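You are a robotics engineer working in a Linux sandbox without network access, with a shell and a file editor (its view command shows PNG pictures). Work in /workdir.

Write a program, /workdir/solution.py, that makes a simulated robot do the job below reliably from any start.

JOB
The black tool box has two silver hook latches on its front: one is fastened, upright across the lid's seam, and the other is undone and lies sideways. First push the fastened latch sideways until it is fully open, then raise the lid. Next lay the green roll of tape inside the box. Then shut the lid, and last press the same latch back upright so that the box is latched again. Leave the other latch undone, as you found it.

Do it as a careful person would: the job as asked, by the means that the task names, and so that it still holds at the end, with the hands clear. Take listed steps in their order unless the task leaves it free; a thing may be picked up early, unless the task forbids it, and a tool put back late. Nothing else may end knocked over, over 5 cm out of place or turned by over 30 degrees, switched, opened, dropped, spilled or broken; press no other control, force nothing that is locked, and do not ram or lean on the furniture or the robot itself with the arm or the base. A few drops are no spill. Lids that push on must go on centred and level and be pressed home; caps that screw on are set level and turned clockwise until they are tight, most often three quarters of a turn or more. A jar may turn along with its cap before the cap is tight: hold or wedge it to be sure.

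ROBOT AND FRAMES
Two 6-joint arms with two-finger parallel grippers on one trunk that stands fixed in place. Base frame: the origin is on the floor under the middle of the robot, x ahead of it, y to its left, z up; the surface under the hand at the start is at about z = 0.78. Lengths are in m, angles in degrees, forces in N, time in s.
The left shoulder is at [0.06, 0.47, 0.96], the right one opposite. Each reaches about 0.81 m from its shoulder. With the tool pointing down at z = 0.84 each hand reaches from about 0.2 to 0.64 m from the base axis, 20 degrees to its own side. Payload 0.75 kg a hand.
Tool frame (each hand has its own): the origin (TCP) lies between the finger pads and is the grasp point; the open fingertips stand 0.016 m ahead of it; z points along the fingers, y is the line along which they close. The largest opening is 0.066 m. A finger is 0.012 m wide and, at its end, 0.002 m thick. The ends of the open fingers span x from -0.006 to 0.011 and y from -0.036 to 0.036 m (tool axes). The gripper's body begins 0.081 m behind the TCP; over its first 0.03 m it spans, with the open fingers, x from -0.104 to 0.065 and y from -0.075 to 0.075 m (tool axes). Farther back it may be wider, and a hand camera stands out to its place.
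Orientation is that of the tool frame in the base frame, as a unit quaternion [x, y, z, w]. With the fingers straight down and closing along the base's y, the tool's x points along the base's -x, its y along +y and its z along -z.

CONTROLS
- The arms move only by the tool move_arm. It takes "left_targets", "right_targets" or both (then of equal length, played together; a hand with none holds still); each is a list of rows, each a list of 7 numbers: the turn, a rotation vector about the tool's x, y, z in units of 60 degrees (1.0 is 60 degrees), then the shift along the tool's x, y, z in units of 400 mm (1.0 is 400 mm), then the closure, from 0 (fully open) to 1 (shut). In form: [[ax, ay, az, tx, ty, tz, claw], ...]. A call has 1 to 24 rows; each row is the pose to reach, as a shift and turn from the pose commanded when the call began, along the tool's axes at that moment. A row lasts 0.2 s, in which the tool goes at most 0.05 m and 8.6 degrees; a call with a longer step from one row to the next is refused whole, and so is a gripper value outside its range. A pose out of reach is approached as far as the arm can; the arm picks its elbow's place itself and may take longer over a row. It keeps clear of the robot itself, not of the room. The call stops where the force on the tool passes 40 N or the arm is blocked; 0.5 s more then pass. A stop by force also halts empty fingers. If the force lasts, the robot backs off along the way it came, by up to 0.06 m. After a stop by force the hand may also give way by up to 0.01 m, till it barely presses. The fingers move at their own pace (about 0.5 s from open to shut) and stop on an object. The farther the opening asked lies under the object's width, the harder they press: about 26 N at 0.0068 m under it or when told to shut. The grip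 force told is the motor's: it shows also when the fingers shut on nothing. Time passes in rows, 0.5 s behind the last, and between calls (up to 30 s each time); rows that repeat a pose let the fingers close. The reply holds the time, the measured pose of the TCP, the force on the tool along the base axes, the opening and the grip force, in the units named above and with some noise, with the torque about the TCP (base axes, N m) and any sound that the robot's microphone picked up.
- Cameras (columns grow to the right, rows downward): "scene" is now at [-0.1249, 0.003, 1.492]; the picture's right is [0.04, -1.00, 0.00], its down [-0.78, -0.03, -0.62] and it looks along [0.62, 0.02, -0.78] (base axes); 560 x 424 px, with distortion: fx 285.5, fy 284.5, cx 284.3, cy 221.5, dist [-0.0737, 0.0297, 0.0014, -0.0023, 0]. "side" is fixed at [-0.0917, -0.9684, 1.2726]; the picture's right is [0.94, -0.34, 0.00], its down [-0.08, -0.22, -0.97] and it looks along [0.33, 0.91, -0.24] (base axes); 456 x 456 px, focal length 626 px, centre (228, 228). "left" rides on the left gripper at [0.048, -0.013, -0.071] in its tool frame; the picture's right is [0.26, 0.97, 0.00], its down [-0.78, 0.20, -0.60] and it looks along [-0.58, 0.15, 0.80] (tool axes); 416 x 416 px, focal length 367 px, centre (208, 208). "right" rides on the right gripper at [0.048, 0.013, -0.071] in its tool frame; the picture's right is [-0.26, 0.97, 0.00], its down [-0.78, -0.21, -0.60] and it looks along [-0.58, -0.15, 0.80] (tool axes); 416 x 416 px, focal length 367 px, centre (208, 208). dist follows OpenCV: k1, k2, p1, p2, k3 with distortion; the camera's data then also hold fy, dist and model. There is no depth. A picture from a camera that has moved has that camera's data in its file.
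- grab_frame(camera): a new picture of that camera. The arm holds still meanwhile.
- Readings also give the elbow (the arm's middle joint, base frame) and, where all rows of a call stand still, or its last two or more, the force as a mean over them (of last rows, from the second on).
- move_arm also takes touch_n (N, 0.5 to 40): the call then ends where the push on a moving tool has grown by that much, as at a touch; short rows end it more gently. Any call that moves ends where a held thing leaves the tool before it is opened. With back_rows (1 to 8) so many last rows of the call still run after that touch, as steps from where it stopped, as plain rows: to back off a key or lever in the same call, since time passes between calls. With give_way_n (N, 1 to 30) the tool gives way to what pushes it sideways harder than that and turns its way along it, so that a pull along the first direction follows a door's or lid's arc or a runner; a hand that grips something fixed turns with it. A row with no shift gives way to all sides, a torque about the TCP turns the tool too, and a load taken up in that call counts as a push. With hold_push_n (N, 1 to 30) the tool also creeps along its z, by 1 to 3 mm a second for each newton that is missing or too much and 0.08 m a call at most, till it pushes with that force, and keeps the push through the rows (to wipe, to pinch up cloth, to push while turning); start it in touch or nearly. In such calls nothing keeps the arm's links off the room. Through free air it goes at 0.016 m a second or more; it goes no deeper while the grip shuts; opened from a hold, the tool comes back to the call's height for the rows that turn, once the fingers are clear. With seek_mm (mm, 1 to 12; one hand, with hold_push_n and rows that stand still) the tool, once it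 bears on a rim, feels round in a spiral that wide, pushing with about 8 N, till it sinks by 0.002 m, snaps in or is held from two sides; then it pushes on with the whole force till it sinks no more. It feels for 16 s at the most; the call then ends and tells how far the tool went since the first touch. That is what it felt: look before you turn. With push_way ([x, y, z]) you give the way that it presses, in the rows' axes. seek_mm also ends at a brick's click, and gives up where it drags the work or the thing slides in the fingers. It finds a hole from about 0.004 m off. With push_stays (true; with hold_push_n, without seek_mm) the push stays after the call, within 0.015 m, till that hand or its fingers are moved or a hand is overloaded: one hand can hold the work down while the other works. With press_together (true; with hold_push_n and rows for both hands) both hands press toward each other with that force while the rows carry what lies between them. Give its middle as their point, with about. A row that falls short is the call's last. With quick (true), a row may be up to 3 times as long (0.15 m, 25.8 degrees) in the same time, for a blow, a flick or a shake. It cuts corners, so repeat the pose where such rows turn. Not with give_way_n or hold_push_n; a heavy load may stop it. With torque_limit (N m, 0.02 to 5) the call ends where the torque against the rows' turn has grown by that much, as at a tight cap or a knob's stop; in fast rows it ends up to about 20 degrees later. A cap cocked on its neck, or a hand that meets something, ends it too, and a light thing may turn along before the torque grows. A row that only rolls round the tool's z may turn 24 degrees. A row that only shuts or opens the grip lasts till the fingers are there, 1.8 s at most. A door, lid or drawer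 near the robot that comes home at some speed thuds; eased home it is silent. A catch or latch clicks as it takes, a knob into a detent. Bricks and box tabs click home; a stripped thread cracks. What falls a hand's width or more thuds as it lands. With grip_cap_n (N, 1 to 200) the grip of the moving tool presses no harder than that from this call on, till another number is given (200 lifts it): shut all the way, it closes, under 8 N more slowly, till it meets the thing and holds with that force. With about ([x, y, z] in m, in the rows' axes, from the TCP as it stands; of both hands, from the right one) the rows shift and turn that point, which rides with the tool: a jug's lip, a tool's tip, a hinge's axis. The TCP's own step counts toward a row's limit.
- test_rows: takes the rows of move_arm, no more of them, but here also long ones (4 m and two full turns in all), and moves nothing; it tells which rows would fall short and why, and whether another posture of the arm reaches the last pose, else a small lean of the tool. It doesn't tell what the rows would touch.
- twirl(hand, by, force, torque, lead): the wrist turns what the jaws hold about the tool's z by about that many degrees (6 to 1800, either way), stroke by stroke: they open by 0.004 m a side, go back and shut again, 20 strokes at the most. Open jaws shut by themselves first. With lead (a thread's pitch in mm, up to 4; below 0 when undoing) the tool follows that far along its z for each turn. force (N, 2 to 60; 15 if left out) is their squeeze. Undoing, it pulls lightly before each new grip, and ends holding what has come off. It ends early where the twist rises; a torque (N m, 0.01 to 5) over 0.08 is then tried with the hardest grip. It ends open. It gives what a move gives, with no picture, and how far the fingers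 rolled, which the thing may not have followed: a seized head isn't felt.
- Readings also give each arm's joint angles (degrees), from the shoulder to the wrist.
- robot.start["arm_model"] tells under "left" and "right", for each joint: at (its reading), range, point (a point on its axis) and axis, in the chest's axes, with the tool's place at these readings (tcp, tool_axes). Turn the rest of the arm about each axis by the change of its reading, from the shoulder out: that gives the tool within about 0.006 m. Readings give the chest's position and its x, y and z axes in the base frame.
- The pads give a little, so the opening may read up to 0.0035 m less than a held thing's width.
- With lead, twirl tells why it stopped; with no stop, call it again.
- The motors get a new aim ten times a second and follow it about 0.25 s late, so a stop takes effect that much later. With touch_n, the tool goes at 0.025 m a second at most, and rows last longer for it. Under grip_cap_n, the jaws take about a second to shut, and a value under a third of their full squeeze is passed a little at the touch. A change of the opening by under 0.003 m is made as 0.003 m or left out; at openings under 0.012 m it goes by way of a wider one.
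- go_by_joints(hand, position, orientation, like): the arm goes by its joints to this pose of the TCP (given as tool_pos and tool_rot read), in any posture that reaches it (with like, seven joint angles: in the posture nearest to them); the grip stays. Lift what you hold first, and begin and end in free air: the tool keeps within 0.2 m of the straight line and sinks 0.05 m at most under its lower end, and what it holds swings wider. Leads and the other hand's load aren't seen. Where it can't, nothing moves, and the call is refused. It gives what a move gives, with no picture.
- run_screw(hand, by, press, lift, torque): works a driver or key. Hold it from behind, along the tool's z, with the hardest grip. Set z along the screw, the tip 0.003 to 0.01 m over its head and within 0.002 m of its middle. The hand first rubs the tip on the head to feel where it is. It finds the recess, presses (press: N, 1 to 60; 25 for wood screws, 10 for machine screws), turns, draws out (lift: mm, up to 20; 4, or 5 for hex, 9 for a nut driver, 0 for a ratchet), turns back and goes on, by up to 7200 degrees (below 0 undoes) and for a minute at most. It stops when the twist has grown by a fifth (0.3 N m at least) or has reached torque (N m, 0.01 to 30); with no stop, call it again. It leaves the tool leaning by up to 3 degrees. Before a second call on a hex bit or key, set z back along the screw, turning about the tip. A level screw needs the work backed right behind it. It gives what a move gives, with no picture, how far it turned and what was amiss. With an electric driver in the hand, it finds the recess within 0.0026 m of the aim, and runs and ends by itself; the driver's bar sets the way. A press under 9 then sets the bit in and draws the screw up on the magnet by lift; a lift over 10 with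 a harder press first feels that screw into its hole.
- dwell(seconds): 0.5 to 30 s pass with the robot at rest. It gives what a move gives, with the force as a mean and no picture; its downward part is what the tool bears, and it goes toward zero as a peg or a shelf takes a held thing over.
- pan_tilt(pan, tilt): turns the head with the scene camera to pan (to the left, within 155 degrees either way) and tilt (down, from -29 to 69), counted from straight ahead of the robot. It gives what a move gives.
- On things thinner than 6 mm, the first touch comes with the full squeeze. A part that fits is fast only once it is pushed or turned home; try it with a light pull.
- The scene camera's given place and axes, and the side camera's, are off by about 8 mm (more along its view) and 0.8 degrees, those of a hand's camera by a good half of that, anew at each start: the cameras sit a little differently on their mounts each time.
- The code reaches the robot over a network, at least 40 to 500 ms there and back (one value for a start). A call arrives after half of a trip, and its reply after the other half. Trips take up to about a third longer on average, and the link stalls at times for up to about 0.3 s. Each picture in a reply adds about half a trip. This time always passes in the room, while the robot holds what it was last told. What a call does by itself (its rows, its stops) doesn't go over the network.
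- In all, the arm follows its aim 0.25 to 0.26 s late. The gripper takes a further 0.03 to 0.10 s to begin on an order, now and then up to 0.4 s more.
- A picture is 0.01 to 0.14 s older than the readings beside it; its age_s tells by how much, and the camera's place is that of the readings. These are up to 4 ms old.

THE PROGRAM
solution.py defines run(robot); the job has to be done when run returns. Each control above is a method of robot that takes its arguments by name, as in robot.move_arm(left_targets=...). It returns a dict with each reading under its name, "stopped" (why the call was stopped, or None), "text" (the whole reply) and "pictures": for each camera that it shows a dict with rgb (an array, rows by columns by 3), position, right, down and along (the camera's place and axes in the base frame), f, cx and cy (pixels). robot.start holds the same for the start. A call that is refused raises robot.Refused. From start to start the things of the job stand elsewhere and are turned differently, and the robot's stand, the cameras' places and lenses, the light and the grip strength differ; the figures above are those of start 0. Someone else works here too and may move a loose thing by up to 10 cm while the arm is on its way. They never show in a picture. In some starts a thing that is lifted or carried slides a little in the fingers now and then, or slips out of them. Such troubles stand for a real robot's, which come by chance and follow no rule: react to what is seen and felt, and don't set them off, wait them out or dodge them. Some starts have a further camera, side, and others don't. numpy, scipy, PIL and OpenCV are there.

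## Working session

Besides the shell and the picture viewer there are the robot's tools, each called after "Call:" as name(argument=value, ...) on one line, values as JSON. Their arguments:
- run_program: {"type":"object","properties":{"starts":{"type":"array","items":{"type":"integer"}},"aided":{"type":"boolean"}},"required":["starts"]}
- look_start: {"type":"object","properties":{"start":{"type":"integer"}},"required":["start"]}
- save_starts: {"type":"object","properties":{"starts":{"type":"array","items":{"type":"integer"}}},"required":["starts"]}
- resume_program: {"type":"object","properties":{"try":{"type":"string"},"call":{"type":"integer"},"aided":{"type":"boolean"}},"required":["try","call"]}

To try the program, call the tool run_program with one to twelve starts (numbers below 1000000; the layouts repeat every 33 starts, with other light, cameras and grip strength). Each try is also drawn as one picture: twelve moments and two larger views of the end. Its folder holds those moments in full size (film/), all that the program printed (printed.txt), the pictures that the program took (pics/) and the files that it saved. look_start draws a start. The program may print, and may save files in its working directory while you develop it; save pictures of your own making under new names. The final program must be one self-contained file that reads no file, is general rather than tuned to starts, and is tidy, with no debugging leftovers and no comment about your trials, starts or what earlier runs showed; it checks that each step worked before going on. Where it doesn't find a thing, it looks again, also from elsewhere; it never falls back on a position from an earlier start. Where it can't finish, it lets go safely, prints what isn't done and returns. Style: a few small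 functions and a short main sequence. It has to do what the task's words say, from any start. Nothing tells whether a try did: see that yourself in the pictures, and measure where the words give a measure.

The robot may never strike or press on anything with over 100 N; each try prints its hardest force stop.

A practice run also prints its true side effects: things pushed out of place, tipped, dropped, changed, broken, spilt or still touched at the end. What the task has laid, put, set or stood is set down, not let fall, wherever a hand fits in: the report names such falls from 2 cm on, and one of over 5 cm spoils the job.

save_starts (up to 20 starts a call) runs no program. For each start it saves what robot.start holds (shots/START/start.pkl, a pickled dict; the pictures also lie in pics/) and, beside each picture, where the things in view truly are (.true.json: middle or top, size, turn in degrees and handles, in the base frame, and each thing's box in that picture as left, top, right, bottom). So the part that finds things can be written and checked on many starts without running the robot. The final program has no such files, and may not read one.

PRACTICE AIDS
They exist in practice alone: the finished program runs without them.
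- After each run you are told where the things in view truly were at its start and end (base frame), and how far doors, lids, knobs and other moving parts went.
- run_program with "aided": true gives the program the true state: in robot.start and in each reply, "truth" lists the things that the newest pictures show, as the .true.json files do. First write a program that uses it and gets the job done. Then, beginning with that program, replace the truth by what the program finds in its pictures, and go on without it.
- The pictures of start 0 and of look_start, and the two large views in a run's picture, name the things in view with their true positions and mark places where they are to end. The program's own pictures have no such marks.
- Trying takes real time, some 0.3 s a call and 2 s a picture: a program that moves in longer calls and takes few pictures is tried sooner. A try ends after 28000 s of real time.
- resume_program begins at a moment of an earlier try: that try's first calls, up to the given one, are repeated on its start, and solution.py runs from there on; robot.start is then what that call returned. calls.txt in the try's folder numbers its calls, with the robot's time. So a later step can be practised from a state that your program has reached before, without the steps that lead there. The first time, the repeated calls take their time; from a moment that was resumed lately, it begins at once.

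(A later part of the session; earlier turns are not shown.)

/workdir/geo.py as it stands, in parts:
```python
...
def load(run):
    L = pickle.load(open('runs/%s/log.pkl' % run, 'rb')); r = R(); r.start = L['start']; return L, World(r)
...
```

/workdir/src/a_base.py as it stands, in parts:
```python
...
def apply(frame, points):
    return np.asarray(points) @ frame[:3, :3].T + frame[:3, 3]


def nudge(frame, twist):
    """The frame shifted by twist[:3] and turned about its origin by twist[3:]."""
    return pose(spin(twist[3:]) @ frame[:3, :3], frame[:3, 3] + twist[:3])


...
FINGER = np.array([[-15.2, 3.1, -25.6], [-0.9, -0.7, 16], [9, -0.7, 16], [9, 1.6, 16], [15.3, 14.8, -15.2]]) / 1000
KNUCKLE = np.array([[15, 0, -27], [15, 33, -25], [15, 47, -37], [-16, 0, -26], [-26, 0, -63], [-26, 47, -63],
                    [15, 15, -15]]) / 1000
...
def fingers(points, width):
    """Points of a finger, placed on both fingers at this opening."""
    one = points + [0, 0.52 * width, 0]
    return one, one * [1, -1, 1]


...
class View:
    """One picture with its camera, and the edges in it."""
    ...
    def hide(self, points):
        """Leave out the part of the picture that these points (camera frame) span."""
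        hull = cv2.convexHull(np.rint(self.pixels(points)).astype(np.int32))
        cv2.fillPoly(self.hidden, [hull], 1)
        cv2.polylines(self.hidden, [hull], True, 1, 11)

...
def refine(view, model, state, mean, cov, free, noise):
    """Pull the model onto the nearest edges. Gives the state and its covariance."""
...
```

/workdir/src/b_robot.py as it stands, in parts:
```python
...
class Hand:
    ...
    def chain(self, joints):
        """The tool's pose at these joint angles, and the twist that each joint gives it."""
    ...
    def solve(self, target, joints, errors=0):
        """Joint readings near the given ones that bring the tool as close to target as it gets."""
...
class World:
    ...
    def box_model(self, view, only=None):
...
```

```bash
cd /workdir; cat src/b_robot.py
```

```text
# ---------------------------------------------------------------- arms

class Failed(Exception):
    """A step that could not be done."""


def require(condition, complaint):
    if not condition:
        raise Failed(complaint)


class Hand:
    """One arm. Its moves are given as true poses: they allow for the joints' errors and friction."""
    JOINTS = [0, 1, 3, 4, 5, 6]
    # Friction: a joint turns only once its command leads it by this much, besides its sag.
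    PLAY = np.radians([0.18, 0.9, 0.42, 0.2, 0.3, 0.2])

    def __init__(self, robot, side):
        self.robot, self.side = robot, side
        model = robot.start["arm_model"][side]
        chest = pose(np.transpose(robot.start["chest axes"]), robot.start["chest position"])
        self.axes = np.array(model["axis"])[self.JOINTS] @ chest[:3, :3].T
        self.points = apply(chest, model["point"])[self.JOINTS]
        self.rest = chest @ pose(spin(rotvec(np.transpose(model["tool_axes"]))), model["tcp"])
        self.rest_joints = np.radians(model["at"])[self.JOINTS]
        self.limits = np.radians(model["range"])[self.JOINTS].T
        s = 1 if side == "left" else -1
        self.nominal_mount = pose(spin(rotvec([[0.2561 * s, -0.7757, -0.5768], [0.9666, 0.2053 * s, 0.153 * s],
                                               [0, -0.5968, 0.8024]])), [0.048, -0.0128 * s, -0.0703])
        self.mount, self.errors, self.closure, self.load = self.nominal_mount, np.zeros(6), 0.0, []
        self.read(robot.start)
        self.aim, self.sag = self.reading, np.zeros(6)

    def read(self, reply):
        self.reading = pose(Rotation.from_quat(reply[self.side + "_tool_rot"]).as_matrix(),
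                            reply[self.side + "_tool_pos"])
        self.joints = self.solve(self.reading, np.radians(reply[self.side + "_joint angles"])[self.JOINTS])
        self.width = reply[self.side + "_grip_width"]
        self.heard_thud = "thud" in reply.get("text", "")

    def chain(self, joints):
        """The tool's pose at these joint angles, and the twist that each joint gives it."""
        frame, lines = np.eye(4), []
        for axis, point, rotation in zip(self.axes, self.points,
                                         spin(self.axes * (joints - self.rest_joints)[:, None])):
            lines.append((frame[:3, :3] @ axis, apply(frame, point)))
            frame = frame @ pose(rotation, point - rotation @ point)
        frame = frame @ self.rest
        axes, points = np.swapaxes(lines, 0, 1)
        return frame, np.c_[np.cross(axes, frame[:3, 3] - points), axes].T

    def solve(self, target, joints, errors=0):
        """Joint readings near the given ones that bring the tool as close to target as it gets."""
        weights, (low, high) = np.array([1, 1, 1, 0.2, 0.2, 0.2]), self.limits
        for _ in range(60):
            frame, twists = self.chain(joints + errors)
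            rows, short = twists * weights[:, None], gap(target, frame) * weights
            rows[:, np.where(short @ rows > 0, joints >= high, joints <= low)] = 0
            step = np.linalg.solve(rows.T @ rows + (1e-5 + 0.1 * norm(short)) * np.eye(6), short @ rows)
            joints = np.clip(joints + step / max(1, norm(step) / 0.3), low, high)
            if norm(step) < 1e-5:
                break
        return joints

    def reaches(self, target):
        nearest = self.chain(self.solve(target, self.joints, self.errors) + self.errors)[0]
        return norm(gap(target, nearest)[:3]) < 0.01

    @property
    def frame(self):
        return self.chain(self.joints + self.errors)[0]

    @property
    def holds_tape(self):
        return self.closure > 0.1 and self.width > 1.7 * TAPE_RADIUS

    def set_opening(self, width):
        closure = float(np.clip(1 - width / 0.066, 0, 1))
        if closure != self.closure:
            self.closure, self.load = closure, []
            self.play([self.aim] * 3)

    def play(self, aims):
        """Command these poses, one a row."""
        for first in range(0, len(aims), 24):
            steps = [inv(self.aim) @ aim for aim in aims[first:first + 24]]
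            rows = [[*np.degrees(rotvec(s[:3, :3])) / 60, *s[:3, 3] / 0.4, self.closure] for s in steps]
            reply = self.robot.move_arm(**{self.side + "_targets": np.array(rows).tolist()})
            self.read(reply)
            if reply["stopped"] or "out of reach" in reply["text"]:
                self.aim, self.sag = self.reading, np.zeros(6)
                raise Failed(reply["stopped"] or f"the {self.side} hand cannot reach that far")
            self.aim = self.aim @ steps[-1]

    def lead(self):
        return self.solve(self.aim, self.joints) - self.joints

    def follow(self, *targets, pace=0.03, free=True):
        """Go through the targets in straight lines, by at most `pace` a row. In free air, learn the sag."""
        joints, turned_at, way, lead, aims = self.joints, self.joints, np.zeros(6), self.lead(), [self.aim]
        for target in subdivide([self.frame, *targets], pace)[1:]:
            wanted = self.solve(target, joints, self.errors)
            moves = np.abs(wanted - joints) > np.radians(0.06)
            turned_at = np.where(moves & (way * (wanted - joints) <= 0), joints, turned_at)
            way, joints = np.where(moves, np.sign(wanted - joints), way), np.where(moves, wanted, joints)
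            lead = np.where(way, self.sag + way * self.PLAY, lead)
            aims.append(self.chain(np.clip(wanted + lead, *self.limits))[0])
        self.play(subdivide(aims, 0.045)[1:] + aims[-1:])
        if free:
            lead, turned = self.lead(), way * (self.joints - turned_at) > np.radians(0.15)
            self.sag = np.where(turned, lead - way * self.PLAY, self.sag.clip(lead - self.PLAY, lead + self.PLAY))

    def settle(self, target, within=0.0015, pace=0.02):
        """Go to target and work off what the arm falls short."""
        for _ in range(4):
            self.follow(target, pace=pace)
            short = norm(gap(target, self.frame)[:3])
            if short < within:
                return
        require(short < within + 0.008, f"the {self.side} hand does not get there")


def subdivide(frames, pace):
    """The same path in steps of at most `pace` metres, and of a turn in keeping with that."""
    path = frames[:1]
    for start, end in zip(frames, frames[1:]):
        twist = gap(end, start)
        count = int(max(norm(twist[:3]) / pace, norm(twist[3:]) / min(5 * pace, 0.14))) + 1
        path += [nudge(start, twist * k / count) for k in range(1, count + 1)]
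    return path


# ---------------------------------------------------------------- what is known

class World:
    """A Gaussian estimate of the box, its moving parts, the tape and the errors of cameras and joints."""
    BOX, LID, HOOKS, TAPE = [0, 1, 2], 3, [4, 5], [6, 7]
    ERRORS = {"scene": [*range(8, 14)], "left": [*range(14, 20)], "right": [*range(20, 26)]}

    def __init__(self, robot):
        self.robot = robot
        self.hands = {side: Hand(robot, side) for side in ("left", "right")}
        self.left, self.right = self.hands.values()
        self.state = np.r_[0.37, 0.14, 0, 0, 0, LATCH_OPEN, np.zeros(20)]
        self.cov = np.diag(np.r_[0.05, 0.07, 10, [0.1] * 5, 0.004, 0.004, 0.008, [0.012] * 3, [0.023] * 12] ** 2)
        self.latch = None

    def box(self, state=None):
        x, y, yaw = (self.state if state is None else state)[self.BOX]
        return pose(turn("z", yaw), [x, y, 0])

    def supposing(self, part, value, spread):
        """The estimate with one part forgotten, and taken to be at about this value."""
        state, cov = self.state.copy(), self.cov.copy()
        cov[part], cov[:, part] = 0, 0
        state[part], cov[part, part] = value, spread ** 2
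        return state, cov

    def expect(self, part, value, spread):
        self.state, self.cov = self.supposing(part, value, spread)

    def loosen(self, part, spread):
        self.cov[part, part] += np.square(spread)

    def snap(self, camera):
        """A new picture, which knows where its camera truly is in a given state."""
        view, errors = View(self.robot.grab_frame(camera=camera)["pictures"][camera]), self.ERRORS[camera]
        view.errors = errors
        if camera == "scene":
            view.camera = lambda state: view.frame @ nudge(np.eye(4), state[errors])
            return view
        hand = self.hands[camera]
        joints = hand.solve(view.frame @ inv(hand.nominal_mount), hand.joints)
        view.camera = lambda state: hand.chain(joints + state[errors])[0] @ hand.mount
        for outline in (*fingers(FINGER, hand.width), *fingers(KNUCKLE, hand.width), *hand.load):
            view.hide(apply(inv(hand.mount), outline))
        self.loosen(errors, 0.006)
        return view

    def box_model(self, view, only=None):
        def parts(state):
            eye = inv(view.camera(state))
            box = eye @ self.box(state)
            return {"deck": (eye, DECK), "body": (box, BODY), self.LID: (box @ lid_frame(state[self.LID]), LID),
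                    **{part: (box @ hook_frame(k, state[part]), HOOK) for k, part in enumerate(self.HOOKS)}}

        def projection(state, margin):
            solids = parts(state)
            pieces = {part: visible_pieces(view, *solids[part], solids.values(), margin)
                      for part in only or ["body", self.LID, *self.HOOKS]}
            return lambda state: view.pixels(np.concatenate(
                [apply(frame, pieces[part]) for part, (frame, _) in parts(state).items() if part in pieces]))
        return projection

    def tape_model(self, view):
        def projection(state, _):
            foot = circle_pieces(TAPE_RADIUS, 0, 60)
            toward = view.camera(state)[:2, 3] - state[self.TAPE] - foot[:, 0, :2]
            pieces = np.concatenate([circle_pieces(TAPE_RADIUS, TAPE_HEIGHT, 60),
                                     circle_pieces(TAPE_CORE, TAPE_HEIGHT, 40),
                                     foot[(toward * foot[:, 0, :2]).sum(1) > 0.0005]])
            return lambda state: view.pixels(apply(inv(view.camera(state)), pieces + [*state[self.TAPE], TABLE]))
        return projection

    def learn(self, view, model, parts, priors, proof=None, least=0.62, enough=0.77):
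        """Fit a model to a picture. Tells whether it matched; a poor match is not taken up."""
        match, state, cov = fit(view, model, priors, parts + view.errors, enough, proof)
        if match >= least:
            self.state, self.cov = state, cov
            for side, hand in self.hands.items():
                hand.errors = state[self.ERRORS[side]]
        return match >= least

    def see_box(self, hand):
        """Look at the box from a hand."""
        view = self.snap(hand)
        return self.learn(view, self.box_model(view), [*self.BOX, self.LID], [(self.state, self.cov)])

    def see_whole_box(self):
        """Look at the box from the head. An open lid shows as a plain panel behind it, where else the bench shows."""
        def panel_agrees(state):
            panel = np.stack(np.meshgrid(np.linspace(-0.085, 0.07, 12), np.linspace(-0.17, 0.17, 24), 0.93), -1)
            seen = apply(inv(view.camera(state)) @ self.box(state) @ lid_frame(LID_OPEN), panel.reshape(-1, 3))
            red, green, blue = view.log[view.cells(view.pixels(seen))].T
            return float((green.std() + 3 * (red - blue).std() < 0.6) == (state[self.LID] > LID_OPEN / 2))
        view = self.snap("scene")
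        lids = sorted((0, LID_OPEN), key=lambda lid: abs(lid - self.state[self.LID]))
        priors = [self.supposing(self.LID, lid, 2.5) for lid in lids]
        return self.learn(view, self.box_model(view), [*self.BOX, self.LID], priors, panel_agrees, 0.72, 0.87)

    def see_latch(self, hook, expected):
        """Look at the box from the left hand, and measure this latch's angle."""
        view, part = self.snap("left"), self.HOOKS[hook]
        angles = np.r_[expected, np.linspace(0, LATCH_OPEN, 6)].clip(0, LATCH_OPEN)
        priors = [self.supposing(part, angle, 7) for angle in angles]
        require(self.learn(view, self.box_model(view), [*self.BOX, part], priors,
                           lambda state: view.support(self.box_model(view, [part])(state, 0)(state))),
                "the latch is not to be seen")
        return self.state[part].clip(0, LATCH_OPEN)

    def see_tape(self, camera):
        """Look for the tape by its colour. From a hand, its outline also tells how far off it is."""
        def green_share(state):
            ring = circle_pieces(0.025, TABLE + TAPE_HEIGHT, 30)[:, 0] + [*state[self.TAPE], 0]
            return view.greenness(view.pixels(apply(inv(view.camera(state)), ring))).mean() + 0.2
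        view = self.snap(camera)
        spot = view.green_ring(view.camera(self.state), TABLE + TAPE_HEIGHT)
        priors = [] if spot is None else [self.supposing(self.TAPE, spot, 0.012)]
        if camera != "scene":
            return self.learn(view, self.tape_model(view), self.TAPE, [(self.state, self.cov), *priors], green_share)
        if priors:
            self.state, self.cov = priors[0]
        return bool(priors)


def calibrate(hand, picture):
    """Find how the hand's camera sits on its mount from the outlines of the fingers."""
    view = View(picture)
    pieces = np.concatenate([pieces_along([(o[0], o[1]), (o[3], o[4])], 18) for o in fingers(FINGER, hand.width)]
                            + [pieces_along([(o[1], o[2])], 8) for o in fingers(FINGER, hand.width)])

    def mount(state):
        return hand.nominal_mount @ nudge(np.eye(4), state)

    def project(state):
        return view.pixels(apply(inv(mount(state)), pieces))
    prior = np.r_[0, 0.0006, -0.004, 0, 0, 0], np.diag(np.r_[0.0025, 0.0025, 0.0055, [0.008] * 3] ** 2)
    match, state, _ = fit(view, lambda *_: project, [prior], [*range(6)], 0.9, noise=1.5)
    return match, mount(state)
```

```bash
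cd /workdir; cat src/c_task.py
```

```text
# ---------------------------------------------------------------- getting about

PARK = {"left": tool([0.25, 0.36, 1.12]), "right": tool([0.25, -0.33, 1.08])}
CLEAR, HOLD_DEPTH, TAB_RADIUS = 1.06, 0.03, 0.038
# The two corners of a fingertip (tool frame); the heel is the lower one when the hand leans.
TOE, HEEL = np.array([-0.0009, 0, 0.016]), np.array([0.009, 0, 0.016])


def above(frame):
    """The same pose, at a height that is clear of the box."""
    return raised(frame, max(0, CLEAR - frame[2, 3]))


@contextmanager
def at_work(hand, back=0.0):
    """However the work ends: back off along the fingers, rise clear of the box and park, open."""
    sag = hand.sag
    try:
        yield hand
    finally:
        hand.sag, free = sag, drawn_back(hand.frame, back)
        for target, pace in ((free, 0.02), (above(free), 0.02), (PARK[hand.side], 0.04)):
            with suppress(Failed):
                hand.follow(target, pace=pace)
        if not hand.holds_tape:
            hand.set_opening(0.066)


def prepare(world):
    """Park the hands, and set each one's camera by its fingers."""
    for side, hand in world.hands.items():
        found = [calibrate(hand, world.robot.start["pictures"][side])]
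        hand.follow(PARK[side], pace=0.04)
        if found[0][0] < 0.9:
            found.append(calibrate(hand, world.robot.grab_frame(camera=side)["pictures"][side]))
        hand.mount = max(found, key=lambda result: result[0])[1]


def survey(world):
    """See from the head where the box stands and whether it is open."""
    world.loosen(world.BOX, [0.04, 0.04, 6])
    for pan, tilt in ((5, 52), (20, 46), (-10, 58)):
        world.robot.pan_tilt(pan=pan, tilt=tilt)
        if world.see_whole_box():
            return
    raise Failed("the box is not to be seen")


# ---------------------------------------------------------------- the latch

def face_latch(world, hook):
    """Bring the left hand before a latch and measure its angle."""
    target = world.box() @ tool(PIVOTS[hook] + [-0.13, 0.02, 0.1], 20, -10)
    world.left.follow(above(target), target, pace=0.04)
    return world.see_latch(hook, world.state[world.HOOKS[hook]])


def find_fastened_latch(world):
    with at_work(world.left):
        world.latch = next((hook for hook in (0, 1) if face_latch(world, hook) < LATCH_OPEN / 2), None)
    require(world.latch is not None, "no latch is fastened")


@contextmanager
def box_held(world):
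    """Press on the lid with the right hand: the box is so light that it would slide before the latch turns."""
    def on_lid(offset, pitch):
        return world.box() @ tool(np.add([0.025, -0.165, LID[0, 2, 1]], offset), pitch, 75, at=HEEL)
    with at_work(world.right) as right:
        right.follow(on_lid([-0.03, -0.09, 0.1], 15), pace=0.04)
        require(world.see_box("right"), "the box is not where it was")
        right.set_opening(0)
        right.follow(on_lid([0, 0, 0.03], 30))
        right.follow(on_lid([0, 0, -0.002], 30), pace=0.01)
        right.follow(on_lid([-0.003, -0.007, -HOLD_DEPTH], 30), pace=0.005)
        require(apply(right.frame, HEEL)[2] > LID[0, 2, 1] - HOLD_DEPTH / 2, "the right hand does not bear on the lid")
        yield


def latch_pose(world, degrees, way, push, off=0.0):
    """A fingertip of the open left hand on the latch's tab, on the side from which it turns this way.

    The finger is aimed `push` beyond the tab's face and `off` away from the box.
    """
    if way > 0:
        # At first the finger keeps in front of the pin that the hook catches.
        shift = [-np.interp(degrees, [15, 45], [0.0095, 0.005]) - off, 0, 0.0065]
        face, pitch, yaw = -0.008, 45, -10
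    else:
        shift = [-0.004 - off, 0, -0.013 * np.sin(np.radians(degrees))]
        face, pitch, yaw = -0.012, 55, 5
    point = PIVOTS[world.latch] + turn("x", degrees) @ [0, face - way * push, TAB_RADIUS] + shift
    return world.box() @ tool(point, pitch, yaw, at=TOE + [0, 0.0335 * way, 0])


def push_latch(world, goal):
    """Push the latch round to the goal in short strokes, each harder by what the last one fell short."""
    def measure(expected):
        world.loosen(world.BOX, [0.002, 0.003, 0.6])
        return world.see_latch(world.latch, expected)
    left, angle, way, push = world.left, world.state[world.HOOKS[world.latch]], 1 if goal else -1, 0.004
    for off in (0.03, 0):
        left.settle(latch_pose(world, angle, way, -0.015, off))
        angle = measure(angle)
    for _ in range(8):
        if abs(goal - angle) < 1:
            break
        stroke = np.linspace(angle, angle + way * min(abs(goal - angle) + 4, 26), 6)
        left.follow(*[latch_pose(world, degrees, way, push) for degrees in stroke[1:]], pace=0.005, free=False)
        angle = measure(stroke[-1])
        push = np.clip(push + way * np.radians(stroke[-1] - angle) * TAB_RADIUS, 0.002, 0.025)
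    left.follow(latch_pose(world, angle, way, -0.009), pace=0.005, free=False)
    left.follow(latch_pose(world, angle, way, -0.009, 0.025), pace=0.01)


def swing_latch(world, goal):
    """Bring the latch to the goal, and see with the finger off it that it stays there."""
    with box_held(world), at_work(world.left, back=0.04):
        if abs(face_latch(world, world.latch) - goal) > 1:
            push_latch(world, goal)
            require(abs(face_latch(world, world.latch) - goal) < 3, "the latch has not come round")


# ---------------------------------------------------------------- the lid

CAGE = 0.03


def lip_pose(world, degrees, way):
    """The left hand with the lid's lip loose between its fingers, so that the lid can fall neither way.

    To keep clear of the deck and within reach, the hand turns less than the lid. The finger that bears
    the lid stays close to its wall: the lower one, except while the lid is drawn forward to its balance.
    """
    swerve, rise = np.interp(degrees, [0, 80], [15, 34]), np.interp(degrees, [0, 13, 72, LID_OPEN], [-9, 3, 3, 45])
    rotation = turn("y", -rise) @ tool([0, 0, 0], 90, -swerve, 90)[:3, :3]
    finger, height, off = -1, np.interp(degrees, [0, 13], [-0.0045, -0.006]), np.interp(degrees, [0, 13], [0.006, 0.005])
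    if way < 0:
        off -= np.interp(degrees, [52, 66, 79, 92], [0, 0.005, 0.005, 0])
        if rise > 3:
            finger, height = 1, np.interp(rise, [3, 45], [0.024, 0.027])
    tip = [LID[0, 0, 0] - off, 0, LID[0, 2, 0] + height] - rotation @ (HEEL + [0, finger * CAGE / 2, 0])
    return world.box() @ lid_frame(degrees) @ pose(rotation, tip)


def swing_lid(world, goal):
    """Ease the lid up or down to the goal, with a look after each stretch. A thud means that it has fallen."""
    start, way = world.state[world.LID], 1 if goal else -1
    if abs(start - goal) < 6:
        return
    with at_work(world.left, back=0.05) as left:
        left.follow(above(drawn_back(lip_pose(world, start, way), 0.055)), pace=0.04)
        seen = []
        for distance in (0.055, 0.028):
            left.settle(drawn_back(lip_pose(world, start, way), distance), within=0.003)
            seen.append(world.see_box("left"))
        require(any(seen), "the lid is not where it was")
        left.set_opening(CAGE)
        left.settle(lip_pose(world, start, way), pace=0.008)
        for stretch in np.linspace(start, goal, 25)[1:].reshape(8, -1):
            left.follow(*[lip_pose(world, degrees, way) for degrees in stretch],
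                        pace=0.01 if abs(stretch[-1] - goal) > 1 else 0.003)
            if left.heard_thud:
                break
            world.loosen(world.BOX, [0.001, 0.001, 0.3])
            world.expect(world.LID, stretch[-1], 2.5)
            world.see_box("left")
    survey(world)
    require(abs(world.state[world.LID] - goal) < 6, "the lid has not followed")


# ---------------------------------------------------------------- the tape

LEAN, GRIP_HEIGHT = 36, 0.004


def tape_pose(world, spot, level, behind=0.0, lean=LEAN):
    """The right hand, pointing along the box, round a tape that lies at this spot, or some way behind it."""
    yaw = world.state[world.BOX[2]] + 90
    return tool(np.r_[spot, level + GRIP_HEIGHT] + turn("z", yaw) @ [0.003 - behind, 0, 0], lean, yaw, at=HEEL)


def in_box(world, spot):
    return (np.abs(apply(inv(world.box()), [*spot, 0])[:2]) < BODY[0, :2, 1]).all()


def berth(world):
    """Where the tape is to lie: as near the right arm as leaves room for the hand."""
    return apply(world.box(), [-0.01, -0.056, 0])[:2]


def find_tape(world):
    """Look for the tape from the head, then from the right hand, over the table and into the box."""
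    if world.see_tape("scene"):
        return
    for spot in ([0.33, -0.2], [0.47, -0.15], berth(world)):
        world.right.follow(tape_pose(world, spot, TABLE + 0.22, 0.14, 5), pace=0.04)
        if world.see_tape("right"):
            return
    raise Failed("the tape is not to be seen")


def pick_tape(world):
    """Close in on the tape, looking again at each stage in case it has been moved, and grip it."""
    def target(height, behind, lean=LEAN):
        return tape_pose(world, world.state[world.TAPE], TABLE + height, behind, lean)
    right = world.right
    right.follow(above(target(0.15, 0.1, 5)), target(0.15, 0.1, 5), pace=0.04)
    require(world.see_tape("right"), "the tape is not where it was")
    for height, behind in ((0.05, 0.07), (0.008, 0.042)):
        right.settle(target(height, behind), within=0.002)
        before = world.state[world.TAPE]
        require(world.see_tape("right") and norm(world.state[world.TAPE] - before) < 0.02, "the tape has been moved")
    right.settle(target(0, 0.028), within=0.001)
    right.follow(target(0, 0), pace=0.004)
    right.set_opening(0.045)
    require(right.holds_tape, "the fingers have missed the tape")
    outline = np.concatenate([circle_pieces(0.036, TABLE + height, 16)[:, 0] for height in (-0.002, 0.023)])
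    right.load = [apply(inv(right.frame), outline + [*world.state[world.TAPE], 0])]


def lay_in_box(world):
    """Carry the tape over the box's right wall and set it down on the floor."""
    def target(height, behind=0.0, lean=LEAN):
        return tape_pose(world, berth(world), BOX_FLOOR + height, behind, lean)
    right = world.right
    right.follow(raised(right.frame, 0.17), pace=0.02)
    right.follow(target(0.2, 0.27, 10))
    world.loosen(world.BOX, [0.003, 0.003, 0.6])
    require(world.see_box("right"), "the box is not where it was")
    require(right.reaches(target(0)), "the box is out of reach")
    right.follow(target(0.15, 0.12), target(0.11, 0.04), pace=0.02)
    right.settle(target(0.09, 0.03), within=0.002)
    right.follow(target(0.04), target(0.02), pace=0.008)
    right.follow(target(-0.003), pace=0.004)
    require(right.holds_tape, "the tape has slipped")
    right.set_opening(0.066)
    right.follow(target(0.04), target(0.09, 0.03), target(0.16, 0.09), pace=0.01)


def stow_tape(world):
    """Lay the tape in the box and see that it lies there. Failing that, put it back."""
    with at_work(world.right) as right:
        find_tape(world)
        if in_box(world, world.state[world.TAPE]):
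            return
        pick_tape(world)
        grip = right.frame
        try:
            lay_in_box(world)
        finally:
            if right.holds_tape:
                right.follow(above(right.frame), above(grip), pace=0.02)
                right.follow(grip, pace=0.008)
                right.set_opening(0.066)
        world.expect(world.TAPE, berth(world), 0.01)
        right.follow(tape_pose(world, berth(world), TABLE + 0.2, 0.15, 5))
        require(world.see_tape("right") and in_box(world, world.state[world.TAPE]), "the tape is not in the box")


# ---------------------------------------------------------------- the job

def attempt(world, step, *arguments, tries=4):
    """Do a step; after a failure, look the place over and try it again."""
    for tried in range(1, tries + 1):
        try:
            survey(world)
            return step(world, *arguments)
        except Failed as complaint:
            print(f"{step.__name__}, try {tried}: {complaint}")
    raise Failed("giving up")


def run(robot):
    world = World(robot)
    steps = [("find the fastened latch", find_fastened_latch),
             ("open the latch", swing_latch, LATCH_OPEN),
             ("raise the lid", swing_lid, LID_OPEN),
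             ("lay the tape in the box", stow_tape),
             ("shut the lid", swing_lid, 0),
             ("fasten the latch", swing_latch, 0)]
    try:
        prepare(world)
        while steps:
            attempt(world, *steps[0][1:])
            steps.pop(0)
        print("Done: the tape is in the box, and the box is shut and latched.")
    except (Failed, robot.Refused) as complaint:
        print(f"Stopped ({complaint}). Not done:", ", ".join(step[0] for step in steps))
```

```bash
cd /workdir; cat /tmp/probe.py; echo ------; cat mounts.py; echo ------; cat contact.py; echo -----; cat src/z_dev.py; ls runs | tail -40
```

```text
def run(robot):
    world = World(robot); prepare(world); survey(world); world.latch = 0
    with box_held(world), at_work(world.left, back=0.04) as left:
        face_latch(world, 0)
        def at(off): return world.box() @ tool([-0.104 - off, -0.078, 0.925], 45, -10, at=TOE + [0, 0.0335, 0])
        for off in (0.04, 0.02):
            left.settle(at(off)); world.see_latch(0, 0)
        out = []
        for off in (0.005, -0.005, -0.012, -0.018):
            left.follow(at(off), pace=0.004, free=False); world.loosen(world.BOX, [0.002, 0.003, 0.6])
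            try: world.see_latch(0, 0)
            except Failed: out.append('rej')
            out.append('%.1f' % (-104 - 1000 * apply(inv(world.box()) @ left.frame, TOE + [0, 0.0335, 0])[0]))
        print('TIP OFF WALL', out, 'mount', (inv(left.nominal_mount) @ left.mount)[:3, 3] * 1000, 'f', robot.start['pictures']['left']['f'], robot.start['pictures']['right']['f'])
------
from geo import *
for d in sorted(glob.glob('runs/020_*')):
    L, w = load(d[5:]); e = [e for e in L['log'] if e['camera'] == 'left'][0]
    print(d[5:].ljust(12), *[(inv(h.nominal_mount) @ e['hands'][s]['mount'])[:3, 3] * 1000 for s, h in w.hands.items()])
L, w = load('020_start23')
ims = []
for n in (157, 159):
    e = [e for e in L['log'] if e['n'] == n][0]; v = View(e['picture']); k = 2
    im = cv2.resize((255 * (v.rgb[..., ::-1] / 255.) ** .6).astype(np.uint8), None, fx=k, fy=k, interpolation=cv2.INTER_CUBIC)
    for o in fingers(FINGER, e['hands']['left']['width']):
        p = (v.pixels(apply(inv(e['hands']['left']['mount']), o)) + .5) * k
        cv2.polylines(im, [np.rint(p).astype(np.int32)], False, (0, 255, 0), 1)
    ims.append(im)
cv2.imwrite('v/a.png', np.hstack(ims))
------
from geo import *
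for d in sorted(sum([glob.glob('runs/%s_*' % a) for a in sys.argv[1:]], [])):
    L, w = load(d[5:]); h = w.left; out = []; prev = None
    for e in L['log']:
        if 'latch' not in e: continue
        a = e['latch']
        if prev is not None and 5 < a < prev - 4:
            w.state = e['after']; h.joints = e['hands']['left']['joints']; h.errors = w.state[w.ERRORS['left']]
            f = inv(h.frame) @ w.box() @ hook_frame(0, a)
            p = apply(f, [-0.016, -0.012, 0.046]) * 1000
            edge = -0.9 + (p[2] - 16) * 14.3 / 41.6
            tip = apply(inv(w.box()) @ h.frame, TOE + [0, -0.0335, 0])[0] * 1000 + 108
            out.append('%2.0f: y%5.1f z%5.1f gap%5.1f tip%5.1f' % (a, p[1], p[2], edge - p[0], tip))
        prev = a
    e = [e for e in L['log'] if e['camera'] == 'left'][0]
    print(d[5:].ljust(12), '%5.1f' % ((inv(h.nominal_mount) @ e['hands']['left']['mount'])[2, 3] * 1000), ' | '.join(out))
-----


# ---------------------------------------------------------------- dev harness
import pickle, time, base64, sys
np.set_printoptions(precision=1, suppress=True, linewidth=200)
TRUTH, LOG, MOVES, CHECK, NOTES = {}, [], [], {}, []
def say(*a):
    NOTES.append(' '.join(str(x) for x in a))
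class Spy:
    def __init__(s, robot):
        s.r = robot; s.start = robot.start; s.Refused = robot.Refused; s.n = 0; s.note(robot.start); s.last=robot.start
    def note(s, r):
        for t in r.get('truth') or []: TRUTH[t['name']] = t
    def __getattr__(s, name):
        def call(**kw):
            r = getattr(s.r, name)(**kw); s.note(r); s.n += 1
            if name != 'grab_frame' and 'time' in r: s.last = r
            odd = [l for l in r['text'].split('\n') if not l.startswith(('time', 'left_', 'right_', 'chest', 'head', 'left joints', 'right joints', 'stops so far'))]
            odd = [l for l in odd if name != 'grab_frame' or 'heard' in l]
            if odd: print('   !!', s.n, name, odd); say('   !!', s.n, name, odd)
            return r
        return call
def tru():
    g = lambda n: TRUTH.get(n, {})
    return 'T h %s l %s b %s %s t %s %s' % (g('right tool box hook').get('now'), g('tool box lid').get('now'), g('tool box').get('centre',[0,0])[:2], g('tool box').get('yaw'), g('insulating tape').get('centre'), g('insulating tape').get('tilt'))
def where():
    f = sys._getframe(2)
    while f and f.f_code.co_name in ('follow', 'settle', 'play', 'dfollow', 'dlearn', 'see_box', 'see_whole_box', 'see_tape', 'see_latch', 'dlatch', 'measure', 'dtape'): f = f.f_back
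    return f.f_code.co_name[:12] if f else ''
def draw(view, model, state, name, k=2):
    uv = model(state, 0)(state)[:, 0]
    im = cv2.resize((255 * (view.rgb[..., ::-1] / 255.) ** .6).astype(np.uint8), None, fx=k, fy=k, interpolation=cv2.INTER_CUBIC)
    for (u, v), ok in zip(uv, view.shows(uv)):
        if ok: cv2.circle(im, (int((u + .5) * k), int((v + .5) * k)), 1, (0, 255, 0), -1)
    cv2.imwrite(name, im)
_snap, _learn, _fit, _latch, _tape = World.snap, World.learn, fit, World.see_latch, World.see_tape
LAST = []
def fit(*a, **k):
    LAST[:] = _fit(*a, **k); return tuple(LAST)
def snap(s, camera):
    cov = s.cov.copy(); v = _snap(s, camera); v.n = s.robot.n; v.name = camera; s_view[:] = [v]
    LOG.append(dict(n=v.n, camera=camera, state=s.state.copy(), cov=cov, truth=dict(TRUTH), picture=v.picture, where=where(),
                    hands={k: dict(joints=h.joints, mount=h.mount, width=h.width, closure=h.closure, load=h.load) for k, h in s.hands.items()}))
    return v
s_view = []
def dlearn(s, view, model, *a, **k):
    before = {k: h.frame for k, h in s.hands.items()}; b0 = s.box(); t = time.time()
    m = _learn(s, view, model, *a, **k)
    d = gap(inv(s.box()) @ s.hands[view.name].frame, inv(b0) @ before[view.name])[:3] * 1000 if view.name in before else ''
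    say('  look', view.n, where(), view.name, 'match %.2f' % LAST[0], '' if m else 'REJECTED', 'shift', d, s.state[3:4], s.state[:3] * [1000, 1000, 1], s.state[6:8] * 1000, '%.1fs' % (time.time() - t), tru())
    if where() == 'swing_lid' and view.name == 'left':
        f = inv(s.box() @ lid_frame(s.state[3])) @ s.left.frame
        say('     heels (off wall, y, t)', [(apply(f, HEEL + [0, k * s.left.width / 2, 0]) - [-0.104, 0, 0.904]) * [-1000, 1000, 1000] for k in (-1, 1)])
    draw(view, model, LAST[1], 'fit_%03d.jpg' % view.n); LOG[-1].update(after=LAST[1].copy(), match=LAST[0])
    return m
def dlatch(s, hook, e):
    a = _latch(s, hook, e); say('     latch %.1f' % a, TRUTH.get('right tool box hook', {}).get('now')); LOG[-1]['latch'] = a
    return a
def dtape(s, camera):
    a = _tape(s, camera); say('     tape', s.robot.n, camera, a, s.state[6:8] * 1000, tru()); return a
World.snap, World.learn, World.see_latch, World.see_tape = snap, dlearn, dlatch, dtape
_follow = Hand.follow
def dfollow(s, *t, **k):
    q0 = s.joints.copy()
    try: _follow(s, *t, **k)
    finally:
        MOVES.append(dict(n=s.robot.n, side=s.side, q0=q0, q=s.joints.copy(), lead=s.lead(),  err=gap(s.frame, t[-1]), sag=s.sag.copy()))
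        say('move', s.robot.n, where(), s.side, 'err', gap(s.frame, t[-1])[:3] * 1000, 'F', np.array(s.robot.last[s.side + '_wrist_force']), 'w %.1f' % (s.width * 1000), 'lead', np.degrees(s.lead()), tru())
Hand.follow = dfollow
_vi = View.__init__
def vi(s, picture): _vi(s, picture); s.picture = picture
View.__init__ = vi
def checkpoint(world, name):
    d = {k: v for k, v in world.__dict__.items() if k not in ('robot', 'hands', 'left', 'right')}
    CHECK[name] = pickle.loads(pickle.dumps((world.robot.n, d, {s: {k: v for k, v in h.__dict__.items() if k != 'robot'} for s, h in world.hands.items()}, dict(TRUTH))))
    say('CHECKPOINT', name, world.robot.n)
def restored(robot):
    n, d, hands, t = pickle.loads(base64.b64decode(SAVED)); w = World.__new__(World); w.__dict__.update(d); w.robot = robot; robot.n = n; w.hands = {}; TRUTH.update(t)
    for s, hd in hands.items():
        h = w.hands[s] = Hand.__new__(Hand); h.__dict__.update(hd); h.robot = robot
    w.left, w.right = w.hands.values()
    return w
_attempt, COUNT = attempt, [0]
def attempt(world, *a, **k):
    COUNT[0] += 1
    if COUNT[0] < globals().get('FIRST', 0): return
    checkpoint(world, str(COUNT[0])); return _attempt(world, *a, **k)
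_run = run
def run(robot):
    global World, prepare
    spy = Spy(robot); W = World
    if 'SAVED' in globals():
        w = restored(spy); World = type('W', (W,), {'__new__': lambda c, r: w}); prepare = lambda w: None
    try: _run(spy)
    finally:
        pickle.dump(dict(start={k: v for k, v in robot.start.items() if k != 'pictures'}, log=LOG, moves=MOVES), open('log.pkl', 'wb'))
        pickle.dump(CHECK, open('check.pkl', 'wb')); open('notes.txt', 'w').write('\n'.join(NOTES) + '\n')
        print('calls', spy.n, 'time', spy.last['time'], 'low matches', [(e['n'], round(e['match'], 2)) for e in LOG if e.get('match', 1) < 0.72])
017_start19
017_start2
017_start26
017_start28
017_start3
017_start4
017_start6
017_start7
017_start9
018_start6
019_start6
020_start0
020_start11
020_start14
020_start16
020_start18
020_start20
020_start23
020_start24
020_start27
020_start30
020_start31
020_start6
021_start100
021_start101
021_start102
021_start103
021_start104
021_start105
021_start106
021_start107
021_start108
021_start109
021_start23
021_start30
022_start100
022_start21
022_start23
022_start27
022_start29
```

```bash
cd /workdir; cat geo.py; cat > ftest.py <<'EOF'
from geo import *
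res=[]
for d in sorted(sum([glob.glob('runs/%s_*' % a) for a in sys.argv[1:]], [])):
    L, w = load(d[5:]); out = {}
    for side in ('left','right'):
        h = w.hands[side]; fs=[]; ws=[]
        for e in L['log']:
            if e['camera'] != side or e.get('match', 0) < 0.75 or e['where'] not in ('face_latch','box_held','lay_in_box','swing_lid'): continue
            v = View(e['picture']); hd = e['hands'][side]; h.mount = hd['mount']
            joints = h.solve(v.frame @ inv(h.nominal_mount), hd['joints']); st = e['after']
            cam0 = h.chain(joints + st[w.ERRORS[side]])[0] @ h.mount
            for o in (*fingers(FINGER, hd['width']), *fingers(KNUCKLE, hd['width']), *hd['load']): v.hide(apply(inv(h.mount), o))
            f0 = v.focal.copy()
            v.camera = lambda s: cam0 @ nudge(np.eye(4), s[26:32])
            base = w.box_model(v)
            def model(s, m):
                p = base(s, m)
                return lambda s: (p(s) - v.centre) * (1 + s[32]) + v.centre
            mean = np.r_[st, np.zeros(7)]; cov = np.diag(np.r_[np.ones(26)*1e-12, [0.02**2]*3, [0.05**2]*3, 0.1**2]); cov[3,3]=4
            s, c = refine(v, model, mean, mean, cov, [3, *range(26,33)], 1.0)
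            s, c = refine(v, model, s, mean, cov, [3, *range(26,33)], 1.0)
            fs.append(s[32]); ws.append(1/c[32,32])
        if fs:
            z=(inv(h.nominal_mount) @ h.mount)[2,3]*1000
            out[side]=(z, 100*np.average(fs, weights=ws), 100/np.sqrt(sum(ws)), len(fs)); res.append(out[side])
    print(d[5:].ljust(13), {k: np.round(x,1).tolist() for k,x in out.items()}, flush=True)
res=np.array(res); print(np.corrcoef(res[:,0],res[:,1])[0,1], np.polyfit(res[:,0],res[:,1],1), res[:,0].mean(), res[:,0].std())
EOF
python3 ftest.py 020 021
```

```text
import pickle, glob, sys, numpy as np
exec(open('src/a_base.py').read() + open('src/b_robot.py').read() + open('src/c_task.py').read())
np.set_printoptions(precision=1, suppress=True, linewidth=200)
class R: pass
def load(run):
    L = pickle.load(open('runs/%s/log.pkl' % run, 'rb')); r = R(); r.start = L['start']; return L, World(r)
if __name__ == '__main__':
    L, w = load(sys.argv[1]); h = w.left
    for e in L['log']:
        if e['n'] in map(int, sys.argv[2:]):
            w.state = e['after']; h.joints = e['hands']['left']['joints']; h.errors = w.state[w.ERRORS['left']]
            f = inv(pose(position=PIVOTS[0])) @ inv(w.box()) @ h.frame
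            print(e['n'], 'latch', w.state[4], 'joints', np.degrees(h.joints), 'errors', np.degrees(h.errors))
            print('  mount', gap(e['hands']['left']['mount'], h.nominal_mount) * [1000, 1000, 1000, 57, 57, 57])
            print('  rot', np.degrees(rotvec(f[:3, :3] @ tool([0, 0, 0], 55, 5)[:3, :3].T)))
            print(apply(f, fingers(FINGER, 0.066)[1]) * 1000)
    print(np.degrees(h.limits))
    for m in L['moves']:
        if m['side'] == 'left' and int(sys.argv[2]) - 3 <= m['n'] <= int(sys.argv[-1]) + 1: print(m['n'], np.degrees(m['q']), np.degrees(m['lead']), np.degrees(m['sag']), m['err'] * [1000, 1000, 1000, 57, 57, 57])
020_start0    {'left': [-8.5, 0.4, 0.2, 20.0], 'right': [0.6, -0.7, 0.4, 3.0]}
020_start11   {'left': [-5.7, 0.3, 0.2, 15.0], 'right': [-11.3, -0.6, 0.3, 3.0]}
020_start14   {'left': [-8.1, -0.4, 0.2, 16.0], 'right': [-2.6, -1.3, 0.4, 3.0]}
020_start16   {'left': [0.2, -0.4, 0.2, 20.0], 'right': [-4.2, -2.4, 0.4, 3.0]}
020_start18   {'left': [-0.4, 1.9, 0.2, 17.0], 'right': [1.8, -2.1, 0.4, 3.0]}
020_start20   {'left': [-2.0, -1.1, 0.2, 16.0], 'right': [-6.4, -1.1, 0.4, 3.0]}
020_start23   {'left': [-14.2, 1.7, 0.1, 22.0], 'right': [-11.0, -1.7, 0.3, 4.0]}
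020_start24   {'left': [0.5, 0.3, 0.1, 20.0], 'right': [-0.5, -1.0, 0.3, 3.0]}
020_start27   {'left': [8.0, 2.4, 0.2, 17.0], 'right': [0.8, 0.3, 0.4, 3.0]}
020_start30   {'left': [-5.3, 2.0, 0.2, 19.0], 'right': [1.3, -1.4, 0.3, 5.0]}
020_start31   {'left': [6.1, 1.3, 0.2, 15.0], 'right': [-10.5, -0.8, 0.4, 3.0]}
020_start6    {'left': [-2.7, 0.8, 0.2, 18.0], 'right': [-1.4, -1.5, 0.4, 3.0]}
021_start100  {'left': [1.8, 0.5, 0.1, 20.0], 'right': [-6.0, -0.3, 0.3, 3.0]}
021_start101  {'left': [5.7, 0.2, 0.2, 17.0], 'right': [-0.1, -1.3, 0.4, 3.0]}
021_start102  {'left': [-0.7, -0.0, 0.1, 23.0], 'right': [-2.3, -1.3, 0.3, 4.0]}
021_start103  {'left': [-1.8, 0.7, 0.2, 20.0], 'right': [2.2, -1.2, 0.4, 3.0]}
021_start104  {'left': [4.6, 0.9, 0.2, 20.0], 'right': [-1.4, -1.5, 0.4, 3.0]}
021_start105  {'left': [-5.1, 0.2, 0.2, 21.0], 'right': [-2.8, -1.5, 0.4, 3.0]}
021_start106  {'left': [1.4, 0.2, 0.1, 21.0], 'right': [-4.3, -1.8, 0.4, 3.0]}
021_start107  {'left': [3.4, 0.3, 0.1, 20.0], 'right': [-10.8, -1.8, 0.4, 3.0]}
021_start108  {'left': [0.1, -2.1, 0.2, 15.0], 'right': [0.4, -1.0, 0.4, 3.0]}
021_start109  {'left': [7.1, 1.2, 0.2, 16.0], 'right': [-1.9, -1.0, 0.4, 3.0]}
021_start23   {'left': [-14.2, 1.8, 0.2, 20.0], 'right': [-11.0, -1.8, 0.3, 4.0]}
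021_start30   {'left': [-5.3, 1.3, 0.2, 22.0], 'right': [1.3, -1.5, 0.3, 4.0]}
0.12141957229038643 [ 0.  -0.3] -2.3996268487313754 5.33841635646358
```

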